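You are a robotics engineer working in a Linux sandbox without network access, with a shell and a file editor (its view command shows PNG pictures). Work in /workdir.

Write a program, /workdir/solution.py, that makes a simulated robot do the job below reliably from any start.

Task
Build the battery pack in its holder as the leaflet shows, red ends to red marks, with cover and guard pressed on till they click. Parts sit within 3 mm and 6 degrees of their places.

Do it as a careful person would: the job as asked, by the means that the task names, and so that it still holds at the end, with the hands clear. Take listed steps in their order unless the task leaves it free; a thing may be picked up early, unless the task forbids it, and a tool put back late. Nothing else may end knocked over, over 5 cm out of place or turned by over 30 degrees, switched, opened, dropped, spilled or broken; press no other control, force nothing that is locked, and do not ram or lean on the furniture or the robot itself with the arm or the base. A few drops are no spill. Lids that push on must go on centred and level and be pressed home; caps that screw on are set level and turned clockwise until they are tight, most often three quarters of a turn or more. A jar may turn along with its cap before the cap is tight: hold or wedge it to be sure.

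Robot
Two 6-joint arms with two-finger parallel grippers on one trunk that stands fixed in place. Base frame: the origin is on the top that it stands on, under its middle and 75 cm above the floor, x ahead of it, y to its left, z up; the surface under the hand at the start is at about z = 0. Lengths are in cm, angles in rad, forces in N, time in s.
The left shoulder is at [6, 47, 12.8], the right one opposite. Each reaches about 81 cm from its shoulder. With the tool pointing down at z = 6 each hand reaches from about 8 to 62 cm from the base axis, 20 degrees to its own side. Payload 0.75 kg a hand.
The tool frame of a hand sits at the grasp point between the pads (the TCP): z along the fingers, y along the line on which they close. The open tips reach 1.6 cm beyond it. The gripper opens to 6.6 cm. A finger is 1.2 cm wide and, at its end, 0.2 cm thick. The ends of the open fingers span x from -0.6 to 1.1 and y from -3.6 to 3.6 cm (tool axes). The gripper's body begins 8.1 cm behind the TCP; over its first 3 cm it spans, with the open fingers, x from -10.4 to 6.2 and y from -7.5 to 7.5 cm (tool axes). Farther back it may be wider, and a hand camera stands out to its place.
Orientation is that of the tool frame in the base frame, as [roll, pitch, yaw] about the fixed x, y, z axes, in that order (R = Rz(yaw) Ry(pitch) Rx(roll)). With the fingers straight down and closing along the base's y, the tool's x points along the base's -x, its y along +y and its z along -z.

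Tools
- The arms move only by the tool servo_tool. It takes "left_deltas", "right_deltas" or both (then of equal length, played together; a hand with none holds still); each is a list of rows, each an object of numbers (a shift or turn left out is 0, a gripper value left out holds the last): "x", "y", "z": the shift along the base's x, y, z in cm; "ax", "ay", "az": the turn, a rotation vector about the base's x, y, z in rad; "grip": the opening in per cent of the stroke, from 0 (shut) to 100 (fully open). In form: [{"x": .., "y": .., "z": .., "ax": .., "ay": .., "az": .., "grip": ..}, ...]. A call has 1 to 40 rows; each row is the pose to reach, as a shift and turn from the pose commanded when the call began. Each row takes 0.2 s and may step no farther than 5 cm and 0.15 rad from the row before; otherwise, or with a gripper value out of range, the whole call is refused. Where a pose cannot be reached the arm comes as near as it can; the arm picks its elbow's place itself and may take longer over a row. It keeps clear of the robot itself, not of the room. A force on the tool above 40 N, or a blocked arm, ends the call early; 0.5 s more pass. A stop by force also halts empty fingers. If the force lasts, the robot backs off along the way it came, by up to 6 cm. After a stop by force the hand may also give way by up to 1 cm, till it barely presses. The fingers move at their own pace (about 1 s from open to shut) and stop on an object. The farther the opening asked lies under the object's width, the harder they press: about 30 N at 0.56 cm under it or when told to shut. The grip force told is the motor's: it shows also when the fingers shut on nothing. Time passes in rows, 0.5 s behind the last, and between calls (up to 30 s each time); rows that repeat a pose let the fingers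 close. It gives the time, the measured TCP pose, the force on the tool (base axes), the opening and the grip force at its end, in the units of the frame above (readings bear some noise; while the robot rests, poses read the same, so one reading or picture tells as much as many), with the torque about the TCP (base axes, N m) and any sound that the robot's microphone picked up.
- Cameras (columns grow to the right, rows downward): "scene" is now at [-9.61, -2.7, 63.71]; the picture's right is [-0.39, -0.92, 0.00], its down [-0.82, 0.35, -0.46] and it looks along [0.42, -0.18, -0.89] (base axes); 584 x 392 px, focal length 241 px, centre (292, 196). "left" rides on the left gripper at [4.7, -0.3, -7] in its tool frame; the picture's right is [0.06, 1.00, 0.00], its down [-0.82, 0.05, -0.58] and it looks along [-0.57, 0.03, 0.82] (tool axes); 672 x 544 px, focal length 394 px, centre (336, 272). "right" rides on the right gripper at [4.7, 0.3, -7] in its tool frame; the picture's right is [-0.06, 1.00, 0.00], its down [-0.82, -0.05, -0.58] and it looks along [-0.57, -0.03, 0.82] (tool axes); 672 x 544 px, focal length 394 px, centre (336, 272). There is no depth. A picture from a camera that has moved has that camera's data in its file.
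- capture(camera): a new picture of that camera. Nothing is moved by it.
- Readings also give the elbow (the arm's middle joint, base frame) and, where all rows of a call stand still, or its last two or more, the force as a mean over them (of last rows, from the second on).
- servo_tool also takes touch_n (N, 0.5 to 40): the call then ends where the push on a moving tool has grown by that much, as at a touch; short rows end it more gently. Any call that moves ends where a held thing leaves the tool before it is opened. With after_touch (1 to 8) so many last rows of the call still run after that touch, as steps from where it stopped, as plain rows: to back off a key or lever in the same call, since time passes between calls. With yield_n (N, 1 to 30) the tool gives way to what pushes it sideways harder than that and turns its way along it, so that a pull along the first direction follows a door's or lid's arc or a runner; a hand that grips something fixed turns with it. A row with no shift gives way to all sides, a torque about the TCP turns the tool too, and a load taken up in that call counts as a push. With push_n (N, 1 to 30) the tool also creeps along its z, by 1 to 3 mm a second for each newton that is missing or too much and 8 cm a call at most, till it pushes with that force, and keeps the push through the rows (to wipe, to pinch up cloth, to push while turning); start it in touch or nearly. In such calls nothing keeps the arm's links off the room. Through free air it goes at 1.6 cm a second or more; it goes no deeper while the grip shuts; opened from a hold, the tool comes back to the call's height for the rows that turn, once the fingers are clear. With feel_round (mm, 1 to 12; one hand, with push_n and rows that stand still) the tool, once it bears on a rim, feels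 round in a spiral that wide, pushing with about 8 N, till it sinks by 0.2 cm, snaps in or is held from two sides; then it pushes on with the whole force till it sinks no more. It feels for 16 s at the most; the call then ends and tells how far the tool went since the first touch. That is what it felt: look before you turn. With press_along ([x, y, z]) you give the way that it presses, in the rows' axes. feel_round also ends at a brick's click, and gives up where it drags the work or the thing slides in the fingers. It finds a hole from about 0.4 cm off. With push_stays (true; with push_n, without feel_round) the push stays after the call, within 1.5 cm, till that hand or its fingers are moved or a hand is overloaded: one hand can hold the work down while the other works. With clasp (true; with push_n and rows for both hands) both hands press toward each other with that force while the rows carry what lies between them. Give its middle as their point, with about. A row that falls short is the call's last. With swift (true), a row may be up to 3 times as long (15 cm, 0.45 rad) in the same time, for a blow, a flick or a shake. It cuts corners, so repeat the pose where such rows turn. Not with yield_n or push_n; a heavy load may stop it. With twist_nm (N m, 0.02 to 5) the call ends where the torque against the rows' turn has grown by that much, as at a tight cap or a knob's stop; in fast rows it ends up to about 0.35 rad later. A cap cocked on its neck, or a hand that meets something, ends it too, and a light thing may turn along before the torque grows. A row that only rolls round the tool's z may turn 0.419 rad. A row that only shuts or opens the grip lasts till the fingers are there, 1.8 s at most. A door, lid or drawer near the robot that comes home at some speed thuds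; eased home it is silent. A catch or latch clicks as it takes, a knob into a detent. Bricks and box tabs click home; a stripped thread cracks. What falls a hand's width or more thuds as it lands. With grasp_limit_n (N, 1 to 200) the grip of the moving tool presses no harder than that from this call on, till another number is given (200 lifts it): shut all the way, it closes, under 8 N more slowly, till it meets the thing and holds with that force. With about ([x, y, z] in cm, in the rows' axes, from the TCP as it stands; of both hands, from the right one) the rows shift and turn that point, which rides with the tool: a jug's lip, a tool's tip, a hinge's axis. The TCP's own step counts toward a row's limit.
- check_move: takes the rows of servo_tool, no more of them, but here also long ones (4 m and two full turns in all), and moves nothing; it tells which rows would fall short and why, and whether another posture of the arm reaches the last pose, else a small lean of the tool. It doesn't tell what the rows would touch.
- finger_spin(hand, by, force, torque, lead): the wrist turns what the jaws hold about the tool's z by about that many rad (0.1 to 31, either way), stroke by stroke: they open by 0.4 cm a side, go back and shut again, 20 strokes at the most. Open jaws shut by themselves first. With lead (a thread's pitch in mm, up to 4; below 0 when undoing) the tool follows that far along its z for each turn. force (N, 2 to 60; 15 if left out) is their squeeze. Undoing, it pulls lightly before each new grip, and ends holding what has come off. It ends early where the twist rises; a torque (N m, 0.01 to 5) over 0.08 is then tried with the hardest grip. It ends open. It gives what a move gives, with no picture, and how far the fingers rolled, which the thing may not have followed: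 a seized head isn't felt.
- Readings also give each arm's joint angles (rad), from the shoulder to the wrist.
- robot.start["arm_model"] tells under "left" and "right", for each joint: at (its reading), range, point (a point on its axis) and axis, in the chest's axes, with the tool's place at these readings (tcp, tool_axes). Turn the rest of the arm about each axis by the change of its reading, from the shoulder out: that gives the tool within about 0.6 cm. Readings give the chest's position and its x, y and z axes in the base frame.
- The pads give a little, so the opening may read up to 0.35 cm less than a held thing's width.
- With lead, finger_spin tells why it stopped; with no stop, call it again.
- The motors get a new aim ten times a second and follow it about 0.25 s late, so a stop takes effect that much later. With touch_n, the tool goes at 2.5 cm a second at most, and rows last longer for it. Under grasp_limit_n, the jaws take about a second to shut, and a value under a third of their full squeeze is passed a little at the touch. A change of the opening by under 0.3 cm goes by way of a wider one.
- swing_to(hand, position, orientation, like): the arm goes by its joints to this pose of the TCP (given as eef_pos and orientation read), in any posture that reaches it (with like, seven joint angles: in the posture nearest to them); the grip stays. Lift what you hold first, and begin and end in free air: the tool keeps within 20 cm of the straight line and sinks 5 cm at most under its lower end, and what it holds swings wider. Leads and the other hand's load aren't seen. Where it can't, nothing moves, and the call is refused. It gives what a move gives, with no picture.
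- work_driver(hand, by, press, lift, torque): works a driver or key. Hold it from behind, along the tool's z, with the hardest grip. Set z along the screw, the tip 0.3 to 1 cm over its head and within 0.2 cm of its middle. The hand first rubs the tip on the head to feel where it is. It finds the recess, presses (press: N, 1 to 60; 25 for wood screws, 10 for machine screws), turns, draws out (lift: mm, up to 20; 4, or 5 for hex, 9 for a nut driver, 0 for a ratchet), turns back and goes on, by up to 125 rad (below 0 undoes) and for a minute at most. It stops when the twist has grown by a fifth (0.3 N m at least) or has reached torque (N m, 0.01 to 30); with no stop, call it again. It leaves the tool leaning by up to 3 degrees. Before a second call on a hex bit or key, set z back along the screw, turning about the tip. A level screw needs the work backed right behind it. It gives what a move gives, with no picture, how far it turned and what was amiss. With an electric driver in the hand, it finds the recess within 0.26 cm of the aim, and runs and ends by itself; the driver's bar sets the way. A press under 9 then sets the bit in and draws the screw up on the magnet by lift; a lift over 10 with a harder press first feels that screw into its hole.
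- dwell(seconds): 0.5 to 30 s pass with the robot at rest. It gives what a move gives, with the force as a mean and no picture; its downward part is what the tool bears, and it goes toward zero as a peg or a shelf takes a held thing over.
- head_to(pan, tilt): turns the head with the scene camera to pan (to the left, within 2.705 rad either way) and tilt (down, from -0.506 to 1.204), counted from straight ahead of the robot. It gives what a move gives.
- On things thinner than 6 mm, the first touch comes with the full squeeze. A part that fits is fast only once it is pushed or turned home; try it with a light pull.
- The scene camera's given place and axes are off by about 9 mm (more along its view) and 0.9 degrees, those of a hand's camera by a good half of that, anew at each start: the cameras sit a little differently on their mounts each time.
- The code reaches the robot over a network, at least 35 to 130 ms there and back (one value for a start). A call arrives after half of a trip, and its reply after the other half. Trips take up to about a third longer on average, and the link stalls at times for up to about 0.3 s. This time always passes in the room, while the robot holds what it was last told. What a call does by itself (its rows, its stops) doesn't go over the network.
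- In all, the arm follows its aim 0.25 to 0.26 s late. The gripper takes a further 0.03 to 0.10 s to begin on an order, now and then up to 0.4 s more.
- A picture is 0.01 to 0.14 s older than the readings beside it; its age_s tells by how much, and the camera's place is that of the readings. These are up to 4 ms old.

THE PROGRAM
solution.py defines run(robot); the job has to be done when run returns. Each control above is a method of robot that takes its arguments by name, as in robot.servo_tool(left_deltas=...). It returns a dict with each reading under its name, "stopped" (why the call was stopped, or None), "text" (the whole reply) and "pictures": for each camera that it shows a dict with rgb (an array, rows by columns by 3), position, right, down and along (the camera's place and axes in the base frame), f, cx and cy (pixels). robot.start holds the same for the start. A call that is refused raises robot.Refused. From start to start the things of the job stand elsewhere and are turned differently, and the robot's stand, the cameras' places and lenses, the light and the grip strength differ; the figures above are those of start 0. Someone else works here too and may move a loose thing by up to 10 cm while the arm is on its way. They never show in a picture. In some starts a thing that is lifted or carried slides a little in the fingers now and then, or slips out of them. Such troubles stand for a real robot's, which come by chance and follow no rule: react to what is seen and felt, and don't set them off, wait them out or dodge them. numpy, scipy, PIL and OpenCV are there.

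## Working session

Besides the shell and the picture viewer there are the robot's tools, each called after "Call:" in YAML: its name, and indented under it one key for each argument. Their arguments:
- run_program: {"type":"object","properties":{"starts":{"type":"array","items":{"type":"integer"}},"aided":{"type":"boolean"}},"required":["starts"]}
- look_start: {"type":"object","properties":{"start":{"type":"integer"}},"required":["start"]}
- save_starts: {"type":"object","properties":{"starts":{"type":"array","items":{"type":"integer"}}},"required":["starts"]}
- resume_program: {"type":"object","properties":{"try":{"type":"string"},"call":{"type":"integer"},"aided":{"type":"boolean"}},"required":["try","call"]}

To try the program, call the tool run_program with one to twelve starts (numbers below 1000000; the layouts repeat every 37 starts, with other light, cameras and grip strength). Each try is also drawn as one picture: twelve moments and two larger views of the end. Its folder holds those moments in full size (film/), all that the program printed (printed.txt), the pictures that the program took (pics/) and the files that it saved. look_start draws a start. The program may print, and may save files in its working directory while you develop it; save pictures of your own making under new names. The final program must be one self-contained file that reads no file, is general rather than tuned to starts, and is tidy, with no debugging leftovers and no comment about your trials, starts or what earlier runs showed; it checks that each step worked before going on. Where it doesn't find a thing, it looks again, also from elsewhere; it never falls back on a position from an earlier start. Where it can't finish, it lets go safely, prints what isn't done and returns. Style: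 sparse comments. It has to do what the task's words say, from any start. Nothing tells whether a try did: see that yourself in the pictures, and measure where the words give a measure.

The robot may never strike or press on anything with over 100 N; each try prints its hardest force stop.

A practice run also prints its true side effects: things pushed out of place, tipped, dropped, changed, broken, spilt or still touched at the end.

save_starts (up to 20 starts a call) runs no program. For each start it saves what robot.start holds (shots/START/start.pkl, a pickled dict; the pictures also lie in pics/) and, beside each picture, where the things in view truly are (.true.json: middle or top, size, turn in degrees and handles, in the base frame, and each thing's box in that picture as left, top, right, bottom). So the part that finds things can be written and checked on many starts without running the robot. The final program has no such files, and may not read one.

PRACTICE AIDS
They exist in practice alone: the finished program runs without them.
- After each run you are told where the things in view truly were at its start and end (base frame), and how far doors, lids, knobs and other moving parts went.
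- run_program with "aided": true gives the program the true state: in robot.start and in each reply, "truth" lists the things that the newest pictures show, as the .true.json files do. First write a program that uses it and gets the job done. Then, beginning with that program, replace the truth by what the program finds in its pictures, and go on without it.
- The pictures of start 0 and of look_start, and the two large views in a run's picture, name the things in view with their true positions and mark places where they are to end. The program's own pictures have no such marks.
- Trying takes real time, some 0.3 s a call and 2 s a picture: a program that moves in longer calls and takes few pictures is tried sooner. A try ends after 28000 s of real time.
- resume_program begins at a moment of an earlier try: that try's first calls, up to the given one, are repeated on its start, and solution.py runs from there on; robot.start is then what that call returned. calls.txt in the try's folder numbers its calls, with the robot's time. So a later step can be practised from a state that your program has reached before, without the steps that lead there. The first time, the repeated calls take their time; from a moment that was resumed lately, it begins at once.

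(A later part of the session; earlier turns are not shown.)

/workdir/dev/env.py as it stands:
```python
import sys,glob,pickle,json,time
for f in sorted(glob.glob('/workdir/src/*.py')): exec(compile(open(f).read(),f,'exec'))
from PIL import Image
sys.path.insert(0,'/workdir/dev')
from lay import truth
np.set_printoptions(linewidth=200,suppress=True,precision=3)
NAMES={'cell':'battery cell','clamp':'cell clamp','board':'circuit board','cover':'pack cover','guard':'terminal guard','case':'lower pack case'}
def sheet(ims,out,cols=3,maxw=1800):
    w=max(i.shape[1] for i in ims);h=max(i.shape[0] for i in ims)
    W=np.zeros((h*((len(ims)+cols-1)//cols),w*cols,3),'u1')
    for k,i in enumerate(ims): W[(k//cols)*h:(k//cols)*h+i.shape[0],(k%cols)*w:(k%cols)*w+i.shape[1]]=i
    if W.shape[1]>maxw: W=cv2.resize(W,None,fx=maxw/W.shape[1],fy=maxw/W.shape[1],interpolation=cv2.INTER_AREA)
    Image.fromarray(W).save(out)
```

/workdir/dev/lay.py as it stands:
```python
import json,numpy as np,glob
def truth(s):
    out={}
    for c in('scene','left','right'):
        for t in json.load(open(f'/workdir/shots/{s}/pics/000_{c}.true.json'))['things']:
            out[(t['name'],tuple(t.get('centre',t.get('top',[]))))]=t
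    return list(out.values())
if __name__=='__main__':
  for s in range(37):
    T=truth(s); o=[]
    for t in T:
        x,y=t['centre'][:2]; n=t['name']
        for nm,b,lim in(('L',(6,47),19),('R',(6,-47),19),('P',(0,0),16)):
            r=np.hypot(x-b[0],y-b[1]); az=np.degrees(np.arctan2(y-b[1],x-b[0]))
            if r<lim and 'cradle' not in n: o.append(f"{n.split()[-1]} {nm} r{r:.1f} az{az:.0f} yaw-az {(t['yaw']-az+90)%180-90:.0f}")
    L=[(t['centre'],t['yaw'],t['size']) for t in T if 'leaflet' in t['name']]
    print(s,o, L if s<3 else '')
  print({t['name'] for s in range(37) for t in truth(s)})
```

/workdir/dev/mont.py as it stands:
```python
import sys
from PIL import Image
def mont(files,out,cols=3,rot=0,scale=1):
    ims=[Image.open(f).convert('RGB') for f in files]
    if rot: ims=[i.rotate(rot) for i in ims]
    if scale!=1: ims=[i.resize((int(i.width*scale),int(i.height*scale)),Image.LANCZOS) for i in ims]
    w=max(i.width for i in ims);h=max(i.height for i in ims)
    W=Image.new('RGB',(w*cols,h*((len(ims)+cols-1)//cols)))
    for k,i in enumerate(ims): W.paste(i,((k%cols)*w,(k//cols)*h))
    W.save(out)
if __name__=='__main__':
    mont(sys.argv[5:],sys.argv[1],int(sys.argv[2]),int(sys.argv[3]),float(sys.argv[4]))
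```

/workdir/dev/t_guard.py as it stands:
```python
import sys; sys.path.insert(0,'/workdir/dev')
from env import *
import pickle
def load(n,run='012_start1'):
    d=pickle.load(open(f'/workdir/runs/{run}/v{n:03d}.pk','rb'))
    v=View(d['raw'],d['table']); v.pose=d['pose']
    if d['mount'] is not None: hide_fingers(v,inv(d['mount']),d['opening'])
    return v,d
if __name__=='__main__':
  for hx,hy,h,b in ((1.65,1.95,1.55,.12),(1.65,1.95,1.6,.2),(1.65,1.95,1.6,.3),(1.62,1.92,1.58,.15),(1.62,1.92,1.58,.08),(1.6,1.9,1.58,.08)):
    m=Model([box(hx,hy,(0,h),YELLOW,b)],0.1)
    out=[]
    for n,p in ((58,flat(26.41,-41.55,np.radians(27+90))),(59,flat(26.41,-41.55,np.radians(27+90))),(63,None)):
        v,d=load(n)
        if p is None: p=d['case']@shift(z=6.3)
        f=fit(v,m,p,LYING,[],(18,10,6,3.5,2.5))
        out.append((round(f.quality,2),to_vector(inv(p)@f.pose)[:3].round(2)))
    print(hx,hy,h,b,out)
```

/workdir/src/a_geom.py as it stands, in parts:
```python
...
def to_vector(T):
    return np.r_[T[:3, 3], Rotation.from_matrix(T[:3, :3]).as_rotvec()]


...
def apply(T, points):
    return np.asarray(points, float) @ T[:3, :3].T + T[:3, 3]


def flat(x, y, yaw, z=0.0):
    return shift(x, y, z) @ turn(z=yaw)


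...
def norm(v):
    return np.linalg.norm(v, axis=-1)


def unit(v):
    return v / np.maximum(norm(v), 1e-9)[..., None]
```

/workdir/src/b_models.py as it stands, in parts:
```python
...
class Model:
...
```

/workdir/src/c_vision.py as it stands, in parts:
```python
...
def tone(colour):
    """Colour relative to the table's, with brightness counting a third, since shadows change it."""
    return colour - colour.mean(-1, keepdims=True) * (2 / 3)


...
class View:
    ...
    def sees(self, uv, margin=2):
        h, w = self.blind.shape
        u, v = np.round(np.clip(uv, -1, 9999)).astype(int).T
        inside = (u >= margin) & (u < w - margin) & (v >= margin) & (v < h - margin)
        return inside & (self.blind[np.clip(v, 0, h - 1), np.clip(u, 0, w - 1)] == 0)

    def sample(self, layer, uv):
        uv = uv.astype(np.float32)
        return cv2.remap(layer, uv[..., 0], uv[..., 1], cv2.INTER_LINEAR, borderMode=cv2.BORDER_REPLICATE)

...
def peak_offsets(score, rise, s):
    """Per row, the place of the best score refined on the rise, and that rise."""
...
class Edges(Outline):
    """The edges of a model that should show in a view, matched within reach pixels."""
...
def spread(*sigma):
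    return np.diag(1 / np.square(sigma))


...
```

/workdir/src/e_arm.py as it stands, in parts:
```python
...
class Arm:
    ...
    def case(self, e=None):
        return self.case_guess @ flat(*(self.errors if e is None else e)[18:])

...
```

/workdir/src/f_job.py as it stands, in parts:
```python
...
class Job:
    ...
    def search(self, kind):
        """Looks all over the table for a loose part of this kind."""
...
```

```bash
cd /workdir; ls runs/016_start27/pics | grep png | tr '\n' ' '; python3 dev/mont.py tmp/m.jpg 4 180 0.6 $(ls runs/016_start27/pics/*right*.png | tail -8)
```

```text
402_right.png 404_right.png 406_right.png 408_right.png 410_right.png 412_right.png 414_right.png 416_right.png 
```

View /workdir/tmp/m.jpg

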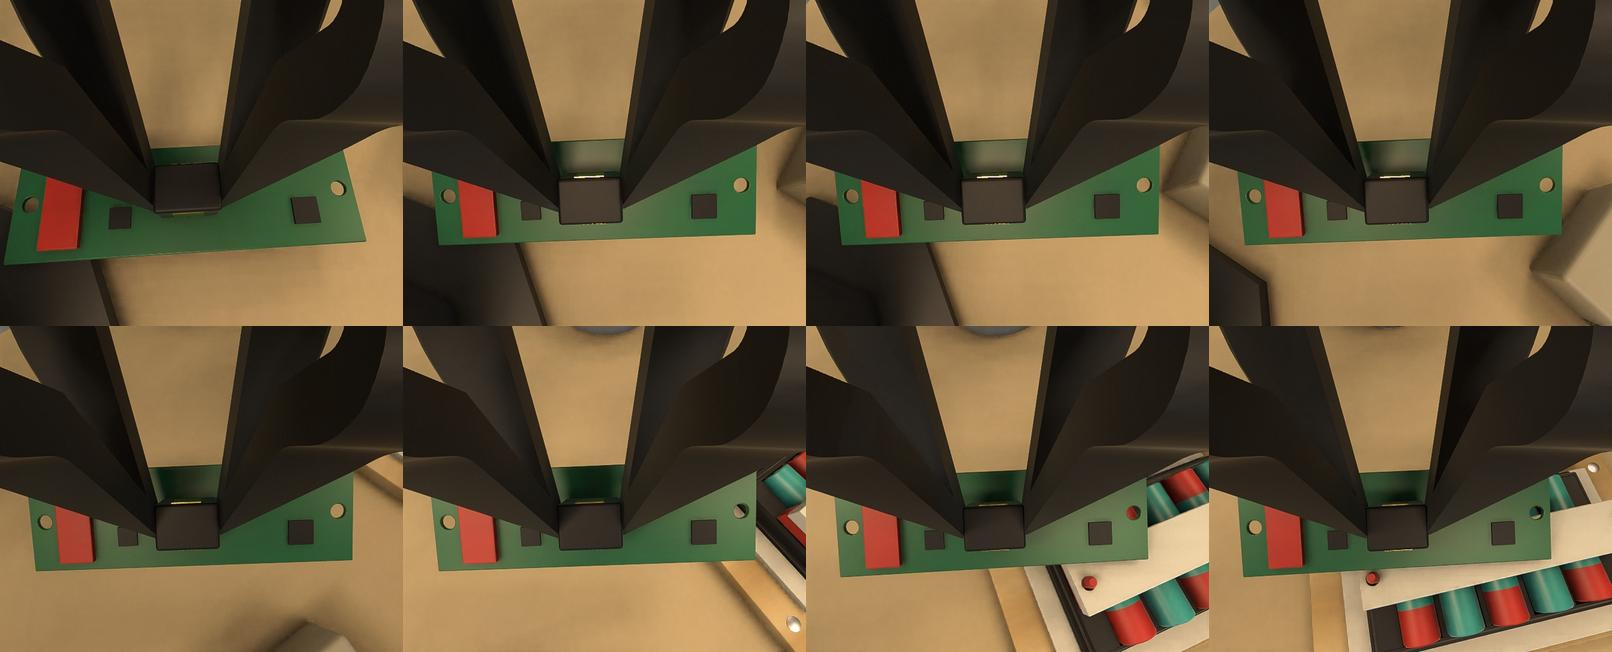

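```bash
cd /workdir; cat > dev/t_lin.py <<'E'
import sys; sys.path.insert(0,'/workdir/dev')
import env
from t_guard import *
import re
G=[1.0]
def match(self, uv, sides, reach):
        view, step = self.view, sides[:, 1] - sides[:, 0]
        s = np.arange(-reach - 3, reach + 3.1, 0.5)
        line = uv[:, None] + s[:, None] * self.normal[:, None]
        across = self.normal[:, None, ::-1] * [1, -1]
        tones = sum(view.sample(view.tones, line + k * across) for k in (-1.2, 0, 1.2)) / 3
        lin = sum(view.sample(view.lin, line + k * across) for k in (-1.2, 0, 1.2)) / 3
        rise = ((tones[:, 7:-5] - tones[:, 5:-7]) * unit(step)[:, None]).sum(2)
        rise2 = ((lin[:, 7:-5] - lin[:, 5:-7]) * unit(step)[:, None]).sum(2)
        alike = (unit(tones[:, 10:-2] - tones[:, 2:-10]) * unit(step)[:, None]).sum(2) > 0.45
        wrong = norm(tones[:, 1:-11] - sides[:, :1]) + norm(tones[:, 11:-1] - sides[:, 1:])
        score = np.sqrt(np.maximum(rise, 0)) * np.exp(-(wrong / 0.5) ** 2 - 0.7 * (s[6:-6] / reach) ** 2) * alike
        score *= view.sees(line[:, 6:-6].reshape(-1, 2)).reshape(score.shape)
        offset, strength = peak_offsets(score.copy(), rise, s[6:-6])
        offset2, st2 = peak_offsets(score, rise2, s[6:-6])
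        self.target = (uv * self.normal).sum(1) + np.where(st2>0,offset2,offset)
        self.weight = (strength > 0.06 * norm(step)) * np.clip(strength / 0.04, 0, 1) ** 2
Edges.match=match
def items(run):
    for l in open(f'/workdir/runs/{run}/printed.txt'):
        m=re.search(r'level cell q=\S+ n=\d+ f(\d+)_\d+ at \[(.*?)\]',l)
        if m: yield int(m[1]),np.array(m[2].split(),float)
for run in ('015_start1','015_start27'):
  for n,p in items(run):
    v,d=load(n,run); out=[]
    pack=Model(d['solids'])
    for g in (1,1.6,2.2):
        v.lin=tone(cv2.GaussianBlur((d['raw']['rgb']/v.table).astype(np.float32)**g,(0,0),0.7))
        y=SLOTS[np.abs(SLOTS-apply(inv(d['case']),p)[1]).argmin()]
        side=[np.sign(s[0][0]) for s in d['solids'] if s[2]==RED and abs(s[1][2]-2.06)<.001 and abs((s[0][1]+s[1][1])/2-y)<.1][0]
        seat=flat(0,y,-side*PI/2,CELL_Z)
        c=fit(v,pack,d['case'],spread(.2,.2,.2,.008,.008,.008),[(CELL.model,d['case']@seat)],(10,6,3.5,2.5)); case=c.pose
        a=fit(v,CELL.model,case@seat,spread(.3,.3,.003,1e-4,1e-4,1e-4),[(pack,case)])
        b=fit(v,CELL.model,case@seat,spread(.3,.3,.5,.1,.02,.05),[(pack,case)])
        e=to_vector(inv(case@seat)@b.pose)
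        out.append(f'| c{c.quality:.2f} {to_vector(inv(d["case"])@case)[2]:5.2f} lev {a.quality:.2f} free {b.quality:.2f} dz {e[2]:5.2f} t {e[3]*57:4.1f}')
    print(n,*out)
E
python3 dev/t_lin.py;  python3 dev/mont.py tmp/m.jpg 3 0 0.9 runs/015_start1/f015_02[012]* runs/015_start1/f036_05[345]*
```

```text
15 | c0.80 -0.03 lev 0.57 free 0.89 dz  0.21 t -2.8 | c0.78 -0.04 lev 0.56 free 0.91 dz  0.18 t -2.4 | c0.75 -0.05 lev 0.56 free 0.91 dz  0.17 t -2.3
21 | c0.81 -0.10 lev 0.93 free 0.89 dz  0.26 t -2.4 | c0.82 -0.10 lev 0.95 free 0.90 dz  0.25 t -2.3 | c0.83 -0.10 lev 0.95 free 0.90 dz  0.22 t -2.1
30 | c0.71  0.06 lev 0.81 free 0.82 dz  0.10 t  3.2 | c0.71  0.07 lev 0.84 free 0.88 dz  0.02 t  2.5 | c0.71  0.07 lev 0.84 free 0.86 dz -0.00 t  2.2
36 | c0.86 -0.02 lev 0.75 free 0.94 dz  0.43 t -1.8 | c0.84 -0.03 lev 0.75 free 0.94 dz  0.36 t -1.8 | c0.83 -0.03 lev 0.81 free 0.95 dz  0.32 t -1.4
44 | c0.84 -0.04 lev 0.92 free 0.85 dz  0.33 t  3.3 | c0.82 -0.05 lev 0.95 free 0.86 dz  0.29 t  3.0 | c0.81 -0.05 lev 0.95 free 0.86 dz  0.26 t  2.7
50 | c0.81  0.01 lev 0.82 free 0.84 dz  0.28 t  4.0 | c0.78 -0.00 lev 0.83 free 0.85 dz  0.23 t  3.5 | c0.79 -0.00 lev 0.84 free 0.88 dz  0.18 t  3.1
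56 | c0.72  0.04 lev 0.79 free 0.94 dz -0.16 t  0.8 | c0.71  0.03 lev 0.81 free 0.94 dz -0.14 t  0.6 | c0.70  0.01 lev 0.84 free 0.94 dz -0.12 t  0.5
15 | c0.86  0.05 lev 0.86 free 0.90 dz  0.14 t -2.9 | c0.85  0.05 lev 0.83 free 0.88 dz  0.09 t -2.3 | c0.84  0.05 lev 0.86 free 0.82 dz  0.06 t -2.0
21 | c0.69  0.04 lev 0.74 free 0.89 dz  0.03 t  2.4 | c0.69  0.04 lev 0.82 free 0.87 dz  0.01 t  2.2 | c0.68  0.04 lev 0.80 free 0.87 dz  0.02 t  2.2
27 | c0.79 -0.04 lev 0.94 free 0.91 dz  0.11 t  1.6 | c0.76 -0.04 lev 0.95 free 0.91 dz  0.05 t  1.2 | c0.77 -0.04 lev 0.95 free 0.93 dz -0.00 t  0.8
33 | c0.81  0.00 lev 0.88 free 0.93 dz  0.00 t  1.7 | c0.80 -0.00 lev 0.90 free 0.95 dz -0.07 t  0.9 | c0.80 -0.01 lev 0.92 free 0.96 dz -0.12 t  0.3
39 | c0.67  0.04 lev 0.86 free 0.84 dz  0.26 t  4.1 | c0.66  0.04 lev 0.85 free 0.85 dz  0.14 t  3.3 | c0.66  0.04 lev 0.85 free 0.93 dz  0.09 t  3.0
```

View /workdir/tmp/m.jpg

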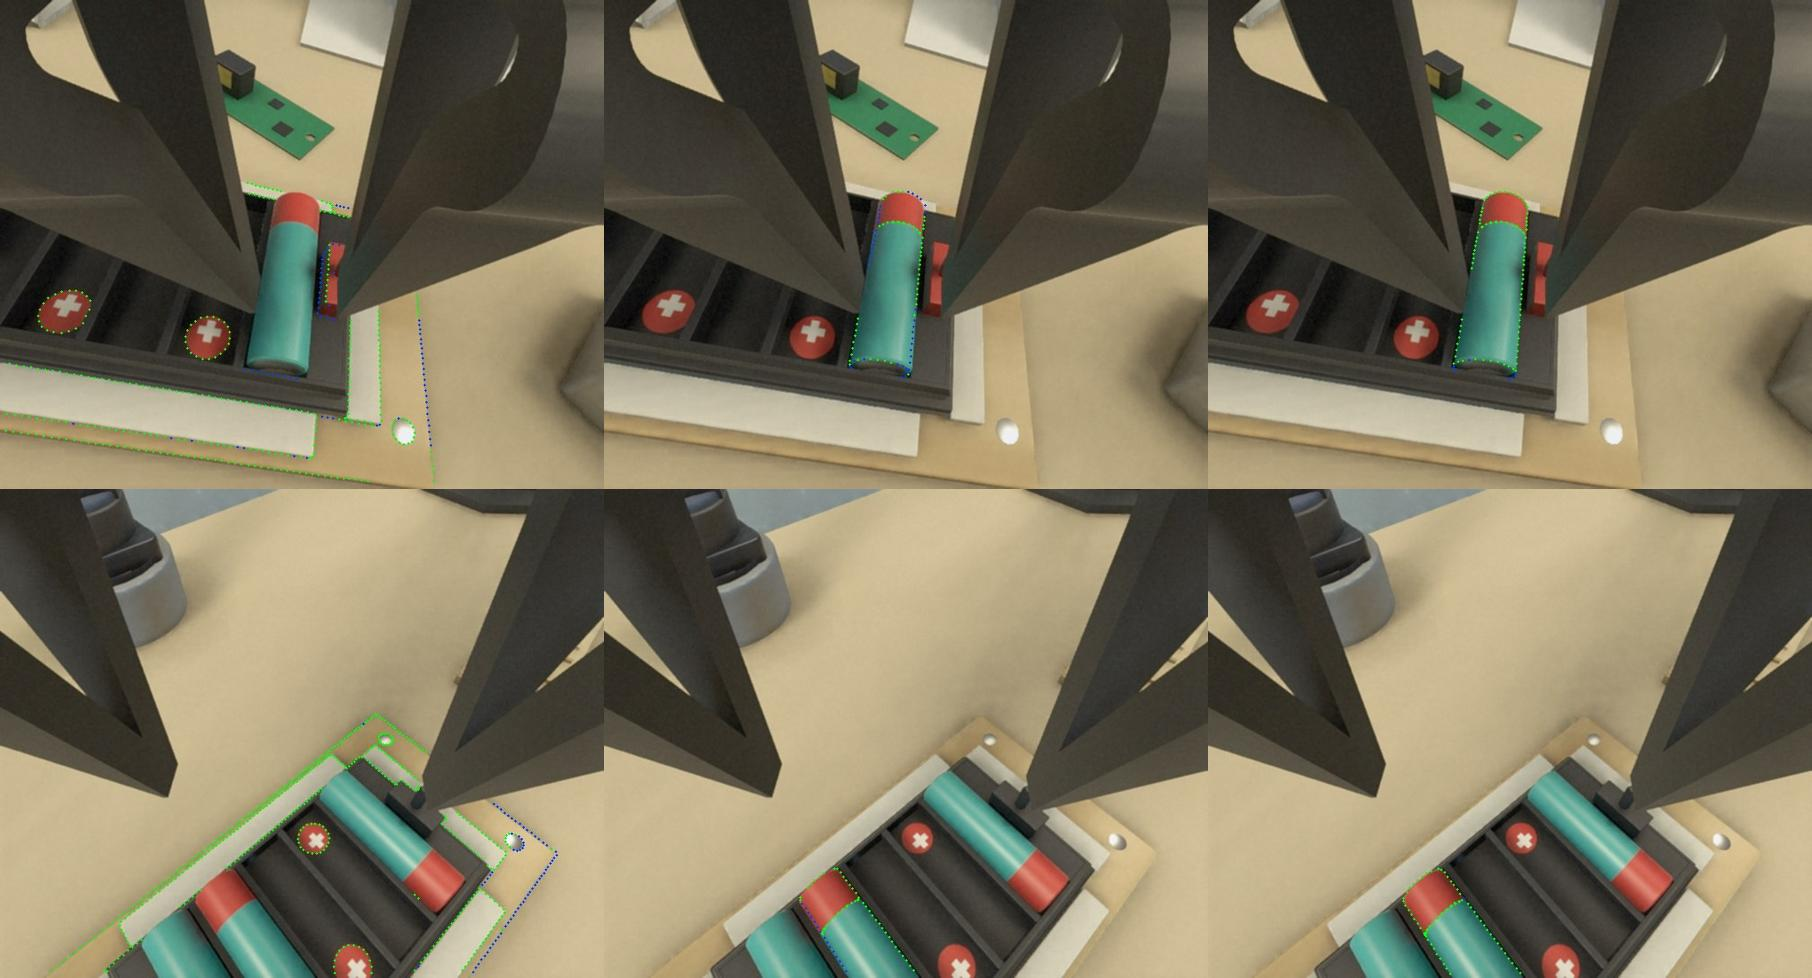

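```bash
cd /workdir; ls; ls src dev runs; wc -l src/*.py; cat dev/build.py; cat src/a_geom.py src/b_models.py
```

```text
dev
pics
runs
shots
solution.py
src
start0
tmp
dev:
armfit.py
armfit2.py
armfit3.py
ba.py
ba_case.py
ba_case2.py
ba_parts.py
base0.py
build.py
col.py
env.py
ev.sh
fing.py
fing2.py
hooks.py
kin0.py
lay.py
mont.py
old_b_vision.py
sv.py
t1.py
t_col.py
t_cover.py
t_cover2.py
t_cover3.py
t_fric.py
t_guard.py
t_lin.py
t_spot.py
t_tab.py

runs:
002_start1
004_start0
005_start1
006_start1
007_start2
008_start0
009_start27
010_start1
011_start1
012_start1
013_start1
014_start1
015_start1
015_start27
016_start27

src:
a_geom.py
b_models.py
c_vision.py
d_parts.py
e_arm.py
f_job.py
   76 src/a_geom.py
   94 src/b_models.py
  241 src/c_vision.py
   57 src/d_parts.py
  292 src/e_arm.py
  549 src/f_job.py
 1309 total
import sys,glob,re
dev='final' not in sys.argv
s=''.join(open(f).read() for f in sorted(glob.glob('/workdir/src/*.py')))
if dev:
    s=re.sub(r'(?m)^(\s*)#D ',r'\1',s)+open('/workdir/dev/hooks.py').read()
    for f in sys.argv[1:]: s+='\n'+open(f).read()
else:
    s=re.sub(r'(?m)^\s*#D .*\n','',s)
compile(s,'solution.py','exec')
open('/workdir/solution.py','w').write(s)
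print(len(s.split('\n')),'lines')
"""Builds the battery pack: five cells, clamp, circuit board, cover and terminal guard.

Lengths are in cm. Poses are 4 x 4 matrices. Parts are found by colour and then measured by fitting
solid models to the edges in the hand cameras' pictures.
"""
import copy
import itertools
from collections import namedtuple

import cv2
import numpy as np
from scipy.spatial.transform import Rotation

PI = np.pi


def turn(x=0.0, y=0.0, z=0.0):
    T = np.eye(4)
    T[:3, :3] = cv2.Rodrigues(np.array([x, y, z], float))[0]
    return T


def shift(x=0.0, y=0.0, z=0.0):
    T = np.eye(4)
    T[:3, 3] = x, y, z
    return T


def inv(T):
    U = np.eye(4)
    U[:3, :3] = T[:3, :3].T
    U[:3, 3] = -T[:3, :3].T @ T[:3, 3]
    return U


def to_pose(v):
    return shift(*v[:3]) @ turn(*v[3:])


def to_vector(T):
    return np.r_[T[:3, 3], Rotation.from_matrix(T[:3, :3]).as_rotvec()]


def gap(A, B):
    """Shift and rotation vector, in base axes, that lead from pose A to pose B."""
    return np.r_[B[:3, 3] - A[:3, 3], Rotation.from_matrix(B[:3, :3] @ A[:3, :3].T).as_rotvec()]


def moved(T, v):
    U = turn(*v[3:]) @ T
    U[:3, 3] = T[:3, 3] + v[:3]
    return U


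def apply(T, points):
    return np.asarray(points, float) @ T[:3, :3].T + T[:3, 3]


def flat(x, y, yaw, z=0.0):
    return shift(x, y, z) @ turn(z=yaw)


def yaw_of(T):
    return np.arctan2(T[1, 0], T[0, 0])


def wrap(angle, period=2 * PI):
    return (angle + period / 2) % period - period / 2


def norm(v):
    return np.linalg.norm(v, axis=-1)


def unit(v):
    return v / np.maximum(norm(v), 1e-9)[..., None]


# ---------------------------------------------------------------- solid models

TABLE, BLACK, WHITE, WOOD, RED, TEAL, GREEN, GREY, YELLOW, STEEL, HOLE = range(11)
PAINT = np.array([(225, 188, 125), (42, 36, 30), (228, 208, 168), (215, 168, 100), (200, 55, 40), (60, 140, 115),
                  (45, 105, 55), (200, 180, 138), (235, 175, 25), (170, 155, 130), (70, 58, 40)], float)


def span(s):
    return sorted(s) if np.ndim(s) else (-s, s)


def box(x, y, z, paint, bevel=0.0, axis=-1, edges=True):
    """A box, or with an axis the cylinder inside it. Each span is a pair of limits or a half width."""
    spans = np.array([span(s) for s in (x, y, z)], float)
    return spans[:, 0], spans[:, 1], paint, bevel, axis, edges


def disc(x, y, radius, z, paint, **more):
    return box((x - radius, x + radius), (y - radius, y + radius), z, paint, axis=2, **more)


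class Model:
    def __init__(self, solids, spacing=0.197):
        self.solids = solids
        self.low, self.high, self.paint, _, self.axis, _ = (np.array(c) for c in zip(*solids))
        self.middle, self.half = (self.high.max(0) + self.low.min(0)) / 2, (self.high.max(0) - self.low.min(0)) / 2
        self.corners = self.middle + self.half * list(itertools.product((-1, 1), repeat=3))
        rows = [r for s in solids if s[5] for r in self.edge_rows(s, spacing)]
        self.point, self.tangent, self.side_a, self.side_b, self.bevel, self.radius = (
            np.concatenate([np.broadcast_to(r[k], r[0].shape if k < 4 else len(r[0])) for r in rows]) for k in range(6))

    @staticmethod
    def edge_rows(solid, spacing):
        low, high, _, bevel, axis, _ = solid
        mid, half, e = (low + high) / 2, (high - low) / 2, np.eye(3)
        for i in range(3) if axis < 0 else [axis]:
            j, k = (i + 1) % 3, (i + 2) % 3
            count = int(2 * half[i] / spacing)
            line = mid + np.outer((np.arange(count) + 0.5) / max(count, 1) * 2 - 1, e[i] * (half[i] - bevel))
            for s in (-1, 1):
                if axis < 0:
                    for t in (-1, 1):
                        yield line + s * half[j] * e[j] + t * half[k] * e[k], e[i], s * e[j], t * e[k], bevel, 0.0
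                    continue
                yield line, e[i], s * e[j], s * e[j], 0.0, s * half[j]
                if s > 0 or half[i] > 0.1:
                    a = np.linspace(0, 2 * PI, max(16, int(2 * PI * half[j] / spacing)), endpoint=False)
                    out = np.outer(np.cos(a), e[j]) + np.outer(np.sin(a), e[k])
                    yield mid + s * half[i] * e[i] + half[j] * out, np.cross(e[i], out), out, s * e[i], bevel, 0.0

    def outline(self, eye):
        """The edge points as seen from eye: for sharp solids, and with their bevels."""
        ray = eye - self.point
        across = unit(np.cross(self.tangent, ray))
        sharp = self.point + across * self.radius[:, None]
        out = self.side_a + self.side_b
        crease = ((ray * self.side_a).sum(1) > 0) & ((ray * self.side_b).sum(1) > 0)
        bulge = np.where(crease[:, None], unit(out), across * np.sign((across * out).sum(1))[:, None])
        return sharp, sharp + (bulge - out) * self.bevel[:, None]

    def distance(self, points):
        """Distance of each point from the nearest solid, negative inside."""
        offset = np.abs(points[:, None] - (self.low + self.high) / 2)
        half, radial = (self.high - self.low) / 2, (self.axis[:, None] >= 0) & (self.axis[:, None] != np.arange(3))
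        beyond = np.where(radial, (norm(offset * radial)[..., None] - half) / np.sqrt(2), offset - half)
        return (norm(np.maximum(beyond, 0)) + np.minimum(beyond.max(2), 0)).min(1)

    def cast(self, eye, rays):
        """Depth, paint and face normal of the first hit of each ray."""
        rays = np.where(np.abs(rays) < 1e-9, 1e-9, rays)
        depth, paint, normal = np.full(len(rays), np.inf), np.zeros(len(rays), int), np.zeros((len(rays), 3))
        for low, high, colour, axis in zip(self.low, self.high, self.paint, self.axis):
            t0, t1 = (low - eye) / rays, (high - eye) / rays
            enter, leave = np.minimum(t0, t1), np.maximum(t0, t1)
            hit = np.flatnonzero((enter.max(1) < leave.min(1)) & (leave.min(1) > 0) & (enter.max(1) < depth))
            if not len(hit):
                continue
            enter, leave, d = enter[hit], leave[hit], rays[hit]
            face = np.eye(3)[enter.argmax(1)] * -np.sign(d)
            t, good = enter.max(1), np.ones(len(hit), bool)
            if axis >= 0:
                keep = np.arange(3) != axis
                o, r = (eye - (low + high) / 2) * keep, (high - low)[(axis + 1) % 3] / 2
                a, b = ((d * keep) ** 2).sum(1), d @ o
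                root = b * b - a * (o @ o - r * r)
                near, far = (-b - np.sqrt(np.abs(root))) / a, (-b + np.sqrt(np.abs(root))) / a
                t = np.maximum(near, enter[:, axis])
                good = (root > 0) & (t < np.minimum(far, leave[:, axis])) & (t < depth[hit])
                face = np.where((near > enter[:, axis])[:, None], (o + d * keep * t[:, None]) / r, face)
            hit = hit[good]
            depth[hit], paint[hit], normal[hit] = t[good], colour, face[good]
        return depth, paint, normal
```

```bash
cd /workdir; cat src/c_vision.py src/d_parts.py
```

```text
# ---------------------------------------------------------------- pictures

def ramp(v, zero, one):
    return np.clip((v - zero) / (one - zero), 0, 1)


def tone(colour):
    """Colour relative to the table's, with brightness counting a third, since shadows change it."""
    return colour - colour.mean(-1, keepdims=True) * (2 / 3)


def table_colour(pixels, known):
    """The lit table's colour among these pixels; known is its colour in an earlier picture, if any."""
    r, g, b = pixels.T
    if known is None:
        like, known = (g > 0.7 * r) & (g < 1.02 * r) & (b > 0.4 * r) & (b < 0.8 * r), PAINT[TABLE]
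    else:
        like = norm(unit(pixels / known) - unit(np.ones(3))) < 0.035
    like &= (r > 80) & (r < 253)
    if like.sum() < 600:
        return known
    return np.median(pixels[like & (r >= np.percentile(r[like], 40))], axis=0)


class View:
    """A picture with its camera pose; blind marks the pixels that show the hand's own fingers."""

    def __init__(self, picture, table=None):
        rgb = np.asarray(picture['rgb'], np.float32)
        self.f, self.centre = picture['f'], np.array([picture['cx'], picture['cy']]) - 0.5
        self.pose = shift(*picture['position'])
        axes = np.column_stack([picture[k] for k in ('right', 'down', 'along')])
        self.pose[:3, :3] = Rotation.from_matrix(axes).as_matrix()
        self.blind = np.zeros(rgb.shape[:2], np.uint8)
        smooth = cv2.GaussianBlur(rgb, (0, 0), 0.7)
        self.table = table_colour(smooth[::4, ::4].reshape(-1, 3), table)
        self.relative = smooth / self.table.astype(np.float32)
        self.tones = tone(self.relative)

    def likeness(self):
        """For each paint, how much each pixel looks like it, from 0 to 1."""
        r, g, b = np.moveaxis(self.relative, 2, 0)
        light = (r + g + b) / 3
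        blue, red, yellow = (b - r) / (b + r + 0.1), (r - g) / (r + g + 0.1), (g - b) / (g + b + 0.1)
        neutral = ramp(np.abs(red), 0.2, 0.1)
        greenish = ramp(red, -0.07, -0.14) * ramp(g, 0.15, 0.3)
        maps = {WHITE: neutral * ramp(blue, 0.025, 0.06) * ramp(light, 0.35, 0.5),
                BLACK: neutral * ramp(light, 0.5, 0.35),
                RED: ramp(red, 0.12, 0.26) * ramp(yellow, 0.3, 0.2),
                TEAL: greenish * ramp(yellow, 0.01, -0.03),
                GREEN: greenish * ramp(yellow, -0.06, -0.025),
                YELLOW: ramp(yellow, 0.2, 0.35) * ramp(np.abs(red), 0.3, 0.2)}
        return {paint: np.where(self.blind, 0.5, m).astype(np.float32) for paint, m in maps.items()}

    def pixels(self, in_camera):
        return in_camera[..., :2] / np.maximum(in_camera[..., 2:], 1e-3) * self.f + self.centre

    def project(self, points):
        return self.pixels(apply(inv(self.pose), points))

    def sees(self, uv, margin=2):
        h, w = self.blind.shape
        u, v = np.round(np.clip(uv, -1, 9999)).astype(int).T
        inside = (u >= margin) & (u < w - margin) & (v >= margin) & (v < h - margin)
        return inside & (self.blind[np.clip(v, 0, h - 1), np.clip(u, 0, w - 1)] == 0)

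    def sample(self, layer, uv):
        uv = uv.astype(np.float32)
        return cv2.remap(layer, uv[..., 0], uv[..., 1], cv2.INTER_LINEAR, borderMode=cv2.BORDER_REPLICATE)

    def from_above(self, layer, plane, step, size, unseen):
        """The layer resampled on a square grid in the xy plane of the given frame."""
        T = inv(self.pose) @ plane
        K = np.array([[self.f, 0, self.centre[0]], [0, self.f, self.centre[1]], [0, 0, 1]])
        return cv2.warpPerspective(layer, K @ (T[:3, [0, 1, 3]] * [step, step, 1]), (size, size),
                                   flags=cv2.WARP_INVERSE_MAP | cv2.INTER_LINEAR, borderValue=unseen)

    def expect(self, scene, uv):
        """Depth, paint and tone that the scene, a list of (model, pose), gives at these pixels."""
        rays = np.column_stack([(uv - self.centre) / self.f, np.ones(len(uv))])
        depth, paint, up = np.full(len(uv), np.inf), np.zeros(len(uv), int), np.ones(len(uv))
        for model, pose in scene:
            T = inv(pose) @ self.pose
            d, p, n = model.cast(T[:3, 3], rays @ T[:3, :3].T)
            nearer = d < depth
            depth[nearer], paint[nearer], up[nearer] = d[nearer], p[nearer], n[nearer] @ pose[2, :3]
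        shade = 0.62 + 0.38 * np.clip(up, 0, 1)
        return depth, paint, tone(PAINT[paint] * shade[:, None] / PAINT[TABLE])


def peak_offsets(score, rise, s):
    """Per row, the place of the best score refined on the rise, and that rise."""
    score[:, 1:-1] *= (rise[:, 1:-1] >= rise[:, 2:]) & (rise[:, 1:-1] >= rise[:, :-2])
    best, rows = score[:, 1:-1].argmax(1) + 1, np.arange(len(score))
    a, b, c = rise[rows, best - 1], rise[rows, best], rise[rows, best + 1]
    offset = s[best] + 0.25 * np.clip((c - a) / np.maximum(2 * b - a - c, 1e-6), -1, 1)
    return offset, b * (score[rows, best] > 0)


class Outline:
    """Points of a rigid thing that are matched to edges in a picture, each along its normal there."""
    view = points = normal = target = weight = None

    def misses(self, T):
        return (self.view.pixels(apply(T, self.points)) * self.normal).sum(1) - self.target

    def slopes(self, T):
        """Derivative of the misses by a small motion of the thing in its own frame."""
        p = apply(T, self.points)
        g = np.column_stack([self.normal, -(self.normal * p[:, :2]).sum(1) / p[:, 2]]) * self.view.f / p[:, 2:]
        g = g @ T[:3, :3]
        return np.column_stack([g, np.cross(self.points, g)])


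class Edges(Outline):
    """The edges of a model that should show in a view, matched within reach pixels."""

    def __init__(self, view, model, pose, others, reach):
        self.view = view
        T = inv(view.pose) @ pose
        sharp, exact = model.outline(inv(T)[:3, 3])
        p = apply(T, sharp)
        uv = view.pixels(p)
        along = view.pixels(p + 0.01 * model.tangent @ T[:3, :3].T) - uv
        normal = unit(along)[:, ::-1] * [1, -1]
        index = np.flatnonzero((p[:, 2] > 1) & (norm(along) * p[:, 2] > 0.002 * view.f)
                               & view.sees(uv + 3 * normal) & view.sees(uv - 3 * normal))
        probes = uv[index, None] + np.array([-2.5, -0.4, 0.4, 2.5])[:, None] * normal[index, None]
        depth, paint, colour = view.expect([(model, pose), *others], probes.reshape(-1, 2))
        depth, paint, sides = depth.reshape(-1, 4), paint.reshape(-1, 4), colour.reshape(-1, 4, 3)[:, 1:3]
        shown = np.abs(depth[:, 1:3].min(1) - p[index, 2]) < 0.12 + 0.5 * np.abs(model.radius[index])
        clean = (paint[:, 0] == paint[:, 1]) & (paint[:, 2] == paint[:, 3])
        keep = shown & clean & (norm(sides[:, 1] - sides[:, 0]) > 0.07)
        self.points, self.normal = exact[index[keep]], normal[index[keep]]
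        self.target, self.weight = np.zeros(keep.sum()), np.zeros(keep.sum())
        if keep.any():
            self.match(view.pixels(apply(T, self.points)), sides[keep], reach)

    def match(self, uv, sides, reach):
        view, step = self.view, sides[:, 1] - sides[:, 0]
        s = np.arange(-reach - 3, reach + 3.1, 0.5)
        line = uv[:, None] + s[:, None] * self.normal[:, None]
        across = self.normal[:, None, ::-1] * [1, -1]
        tones = sum(view.sample(view.tones, line + k * across) for k in (-1.2, 0, 1.2)) / 3
        rise = ((tones[:, 7:-5] - tones[:, 5:-7]) * unit(step)[:, None]).sum(2)
        alike = (unit(tones[:, 10:-2] - tones[:, 2:-10]) * unit(step)[:, None]).sum(2) > 0.45
        wrong = norm(tones[:, 1:-11] - sides[:, :1]) + norm(tones[:, 11:-1] - sides[:, 1:])
        score = np.sqrt(np.maximum(rise, 0)) * np.exp(-(wrong / 0.5) ** 2 - 0.7 * (s[6:-6] / reach) ** 2) * alike
        score *= view.sees(line[:, 6:-6].reshape(-1, 2)).reshape(score.shape)
        offset, strength = peak_offsets(score, rise, s[6:-6])
        self.target = (uv * self.normal).sum(1) + offset
        self.weight = (strength > 0.06 * norm(step)) * np.clip(strength / 0.04, 0, 1) ** 2


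FINGER = np.array([(-2.168, 0.566, -4.0), (-0.113, 0.0, 1.6), (0.856, 0.0, 1.64), (0.856, 0.18, 1.64), (1.595, 1.746, -2.0)])


def finger_outlines(opening):
    return [(FINGER + [0, opening / 2, 0]) * [1, side, 1] for side in (-1, 1)]


class FingerEdges(Outline):
    """The silhouettes of the hand's own fingers; T is the tool's pose in the camera."""

    def __init__(self, view, T, opening, reach):
        self.view = view
        points, ahead = [], []
        for side, corners in zip((-1, 1), finger_outlines(opening)):
            for a, count in ((0, 30), (1, 10), (3, 30)):
                run = corners[a + 1] - corners[a]
                points.append(corners[a] + np.linspace(0.06, 0.94, count)[:, None] * run)
                ahead.append(points[-1] + 0.01 * side * run)
        self.points = np.vstack(points)
        uv = view.pixels(apply(T, self.points))
        self.normal = unit(view.pixels(apply(T, np.vstack(ahead))) - uv)[:, ::-1] * [1, -1]
        s = np.arange(-reach - 3, reach + 3.1, 0.5)
        light = view.sample(view.relative, uv[:, None] + s[:, None] * self.normal[:, None]).mean(2)
        rise = light[:, 7:-5] - light[:, 5:-7]
        offset, strength = peak_offsets(rise * (light[:, :-12] < 0.45) * (light[:, 12:] > 0.6), rise, s[6:-6])
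        self.target = (uv * self.normal).sum(1) + offset
        self.weight = 1.0 * ((strength > 0.1) & view.sees(uv, 8))


def hide_fingers(view, T, opening):
    for corners in finger_outlines(opening):
        uv = view.pixels(apply(T, corners))
        inner, outer = uv[0] + 600 * unit(uv[0] - uv[1]), uv[4] + 600 * unit(uv[4] - uv[3])
        cv2.fillPoly(view.blind, [np.round(np.vstack([inner, uv, outer])).astype(np.int32)], 1)
    view.blind = cv2.dilate(view.blind, np.ones((5, 5), np.uint8))


def adjust(outlines, T, prior, stiffness, reach):
    """Moves the pose T onto the matched edges, held toward the prior; gives it and what the edges tell of it."""
    weight = np.concatenate([o.weight for o in outlines])
    for _ in range(4):
        miss = np.concatenate([o.misses(T) for o in outlines])
        slope = np.vstack([o.slopes(T) for o in outlines])
        w = weight / (1 + (miss / (0.3 * reach)) ** 2) ** 2 / max(1.0, 0.3 * reach) ** 2
        told = (slope.T * w) @ slope
        T = T @ to_pose(-np.linalg.solve(told + stiffness, (slope.T * w) @ miss + stiffness @ to_vector(inv(prior) @ T)))
    return T, told


def spread(*sigma):
    return np.diag(1 / np.square(sigma))


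Fit = namedtuple('Fit', 'pose quality count told')


def fit(view, model, pose, stiffness, others=(), reaches=(12, 7, 4, 2.5), prior=None):
    """The pose of a model in a view; quality is the share of its expected edges that are really there."""
    prior = inv(view.pose) @ (pose if prior is None else prior)
    for reach in reaches:
        edges = Edges(view, model, pose, others, reach)
        T, told = adjust([edges], inv(view.pose) @ pose, prior, stiffness, reach)
        pose = view.pose @ T
    hits = (np.abs(edges.misses(T)) < 1.2) & (edges.weight > 0)
    return Fit(pose, hits.sum() / (len(hits) + 4), len(hits), told)


def spot(view, kind, centre, radius, base=0.0, step=0.3):
    """Poses round centre where the colours look like this kind of thing lying at height base, best first."""
    maps, size, found = view.likeness(), int(2 * radius / step), []
    for yaw in np.arange(0, kind.period - 0.01, PI / 24):
        corner = flat(*centre, yaw, base) @ shift(-radius, -radius)
        score = 1.0
        for paint, wanted, x, y, z in kind.patches:
            (x0, x1), (y0, y1) = span(x), span(y)
            layer = view.from_above(maps[paint], corner @ shift((x0 + x1) / 2, (y0 + y1) / 2, z), step, size, 0.5)
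            share = cv2.blur(layer, (int((x1 - x0) / step) | 1, int((y1 - y0) / step) | 1))
            score = score * (share if wanted else 1 - 0.75 * share)
        peaks = (score > kind.least) & (score == cv2.dilate(score, np.ones((7, 7), np.uint8)))
        found += [(score[j, i], corner @ shift(i * step, j * step)) for j, i in zip(*np.nonzero(peaks))]
    poses = []
    for _, pose in sorted(found, key=lambda f: -f[0])[:2000]:
        if all(np.any(np.abs(apply(inv(p), pose[:3, 3])[:2]) > 1.5 * kind.model.half[:2]) for p in poses):
            poses.append(pose)
    return poses


# ---------------------------------------------------------------- the parts
# Each lies along its y axis with its origin under its middle; a cell's origin is on its axis.

PITCH, CELL_Z, CRADLE_Z, WALL_Z, POST_Z, PIN_Z, FLANGE_Z = 2.2, 2.95, 1.7, 2.9, 3.85, 5.3, 1.83
SLOTS = PITCH * np.arange(-2, 3)
MARK_X = 2.28

Kind = namedtuple('Kind', 'name model period patches least widths tip offsets', defaults=((), 0.0, (0.0,)))


def case_solids():
    solids = [box(5.54, 10.29, (0, 1.2), WOOD), box(3.92, 7.1, (1.2, FLANGE_Z), BLACK),
              box(3.35, 5.4, (FLANGE_Z, 2.05), BLACK, edges=False)]
    for s, paint in ((-1, RED), (1, BLACK)):
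        solids += [box((s * 3.95, s * 5.14), 6.11, (1.2, 1.67), WHITE), box(3.94, (s * 7.12, s * 8.3), (1.2, 1.67), WHITE),
                   box((s * 3.31, s * 3.44), 6.6, (FLANGE_Z, WALL_Z), BLACK),
                   box(3.31, (s * 5.37, s * 6.6), (FLANGE_Z, WALL_Z), BLACK),
                   box(1.19, (s * 5.57, s * 6.48), (WALL_Z, POST_Z), paint), disc(0, s * 6.0, 0.235, (POST_Z, 5.15), paint)]
        solids += [disc(x, s * 9.31, 0.4, (1.2, 1.21), STEEL) for x in (-3.95, 3.95)]
    return solids + [box(3.31, (y - 0.13, y + 0.13), (FLANGE_Z, WALL_Z), BLACK) for y in SLOTS[1:] - PITCH / 2]


def holes(z, paint):
    return [disc(0, y, 0.285, (z - 0.05, z + 0.002), paint) for y in (-6.0, 6.0)]


def rim(paint, x, y, z):
    """Strips round a part that must not show its paint."""
    return [(paint, False, *place, z) for s in (-1, 1)
            for place in (((s * (x + 0.5), s * (x + 1.2)), y), (x, (s * (y + 0.5), s * (y + 1.2))))]


CASE = Kind('case', Model(case_solids()), 2 * PI,
            [(BLACK, True, 3.6, (-5, 6.8), 2.3), (RED, True, 0.9, (-6.3, -5.7), 3.6), (RED, False, 0.9, (5.7, 6.3), 3.6)]
            + rim(BLACK, 4.1, 7.3, 1.6), 0.15)
CELL = Kind('cell', Model([box(0.9, (-3.25, 1.72), 0.9, TEAL, 0.03, 1), box(0.9, (1.72, 3.25), 0.9, RED, 0.03, 1)]), 2 * PI,
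            [(TEAL, True, 0.6, (-3.0, -0.8), 0.3), (TEAL, True, 0.6, (-0.8, 1.4), 0.3), (RED, True, 0.5, (2.0, 3.0), 0.3)], 0.4,
            widths=(1.8,), tip=-0.4, offsets=(-2.4, 2.4, 0.0))
CLAMP = Kind('clamp', Model([box(1.2, 6.6, (0, 0.9), WHITE, 0.03)] + holes(0.9, HOLE)), PI,
             [(WHITE, True, 0.9, (0, 6.3), 0.8), (WHITE, True, 0.9, (-6.3, 0), 0.8)] + rim(WHITE, 1.3, 6.7, 0.5), 0.3,
             widths=(2.4,), tip=0.2, offsets=(0.0, -1.5, 1.5, -3.0, 3.0))
BOARD = Kind('board', Model([box(2.09, 6.6, (0, 0.17), GREEN), box(0.79, 1.09, (0.1, 2.0), BLACK, 0.05),
                             box(1.66, (-5.46, -4.06), (0.17, 0.41), RED)] + holes(0.17, TABLE)
                            + [box((x - r, x + r), (y - r, y + r), (0.17, 0.29), BLACK)
                               for x, y, r in ((0.7, -2.61, 0.4), (-0.91, 2.8, 0.4), (0.79, 4.5, 0.5))]), 2 * PI,
             [(GREEN, True, 1.8, (-3.8, 6.3), 0.2), (RED, True, 1.3, (-5.2, -4.3), 0.4)] + rim(GREEN, 2.1, 6.6, 0.1), 0.15,
             widths=(1.58, 2.18), tip=0.55)
COVER = Kind('cover', Model([box(3.88, 7.08, (0, 3.6), GREY, 0.08), box(1.29, 1.59, (3.4, 5.53), BLACK, 0.1),
                             box(3.885, 3.49, (0.66, 3.03), HOLE, edges=False)]), PI,
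             [(WHITE, True, 3.6, (2.5, 6.8), 3.8), (WHITE, True, 3.6, (-6.8, -2.5), 3.8), (BLACK, True, 1.0, 1.3, 5.5),
              (BLACK, False, 3.6, 6.8, 3.8)] + rim(WHITE, 4.0, 7.2, 3.8), 0.04,
             widths=(2.58, 3.16), tip=4.15)
GUARD = Kind('guard', Model([box(1.62, 1.92, (0, 1.58), YELLOW, 0.15)], 0.1), PI,
             [(YELLOW, True, 1.4, 1.7, 1.5)] + rim(YELLOW, 1.6, 1.9, 1.0), 0.2,
             widths=(3.3, 3.9), tip=0.3, offsets=(0.0, -1.0, 1.0))
```

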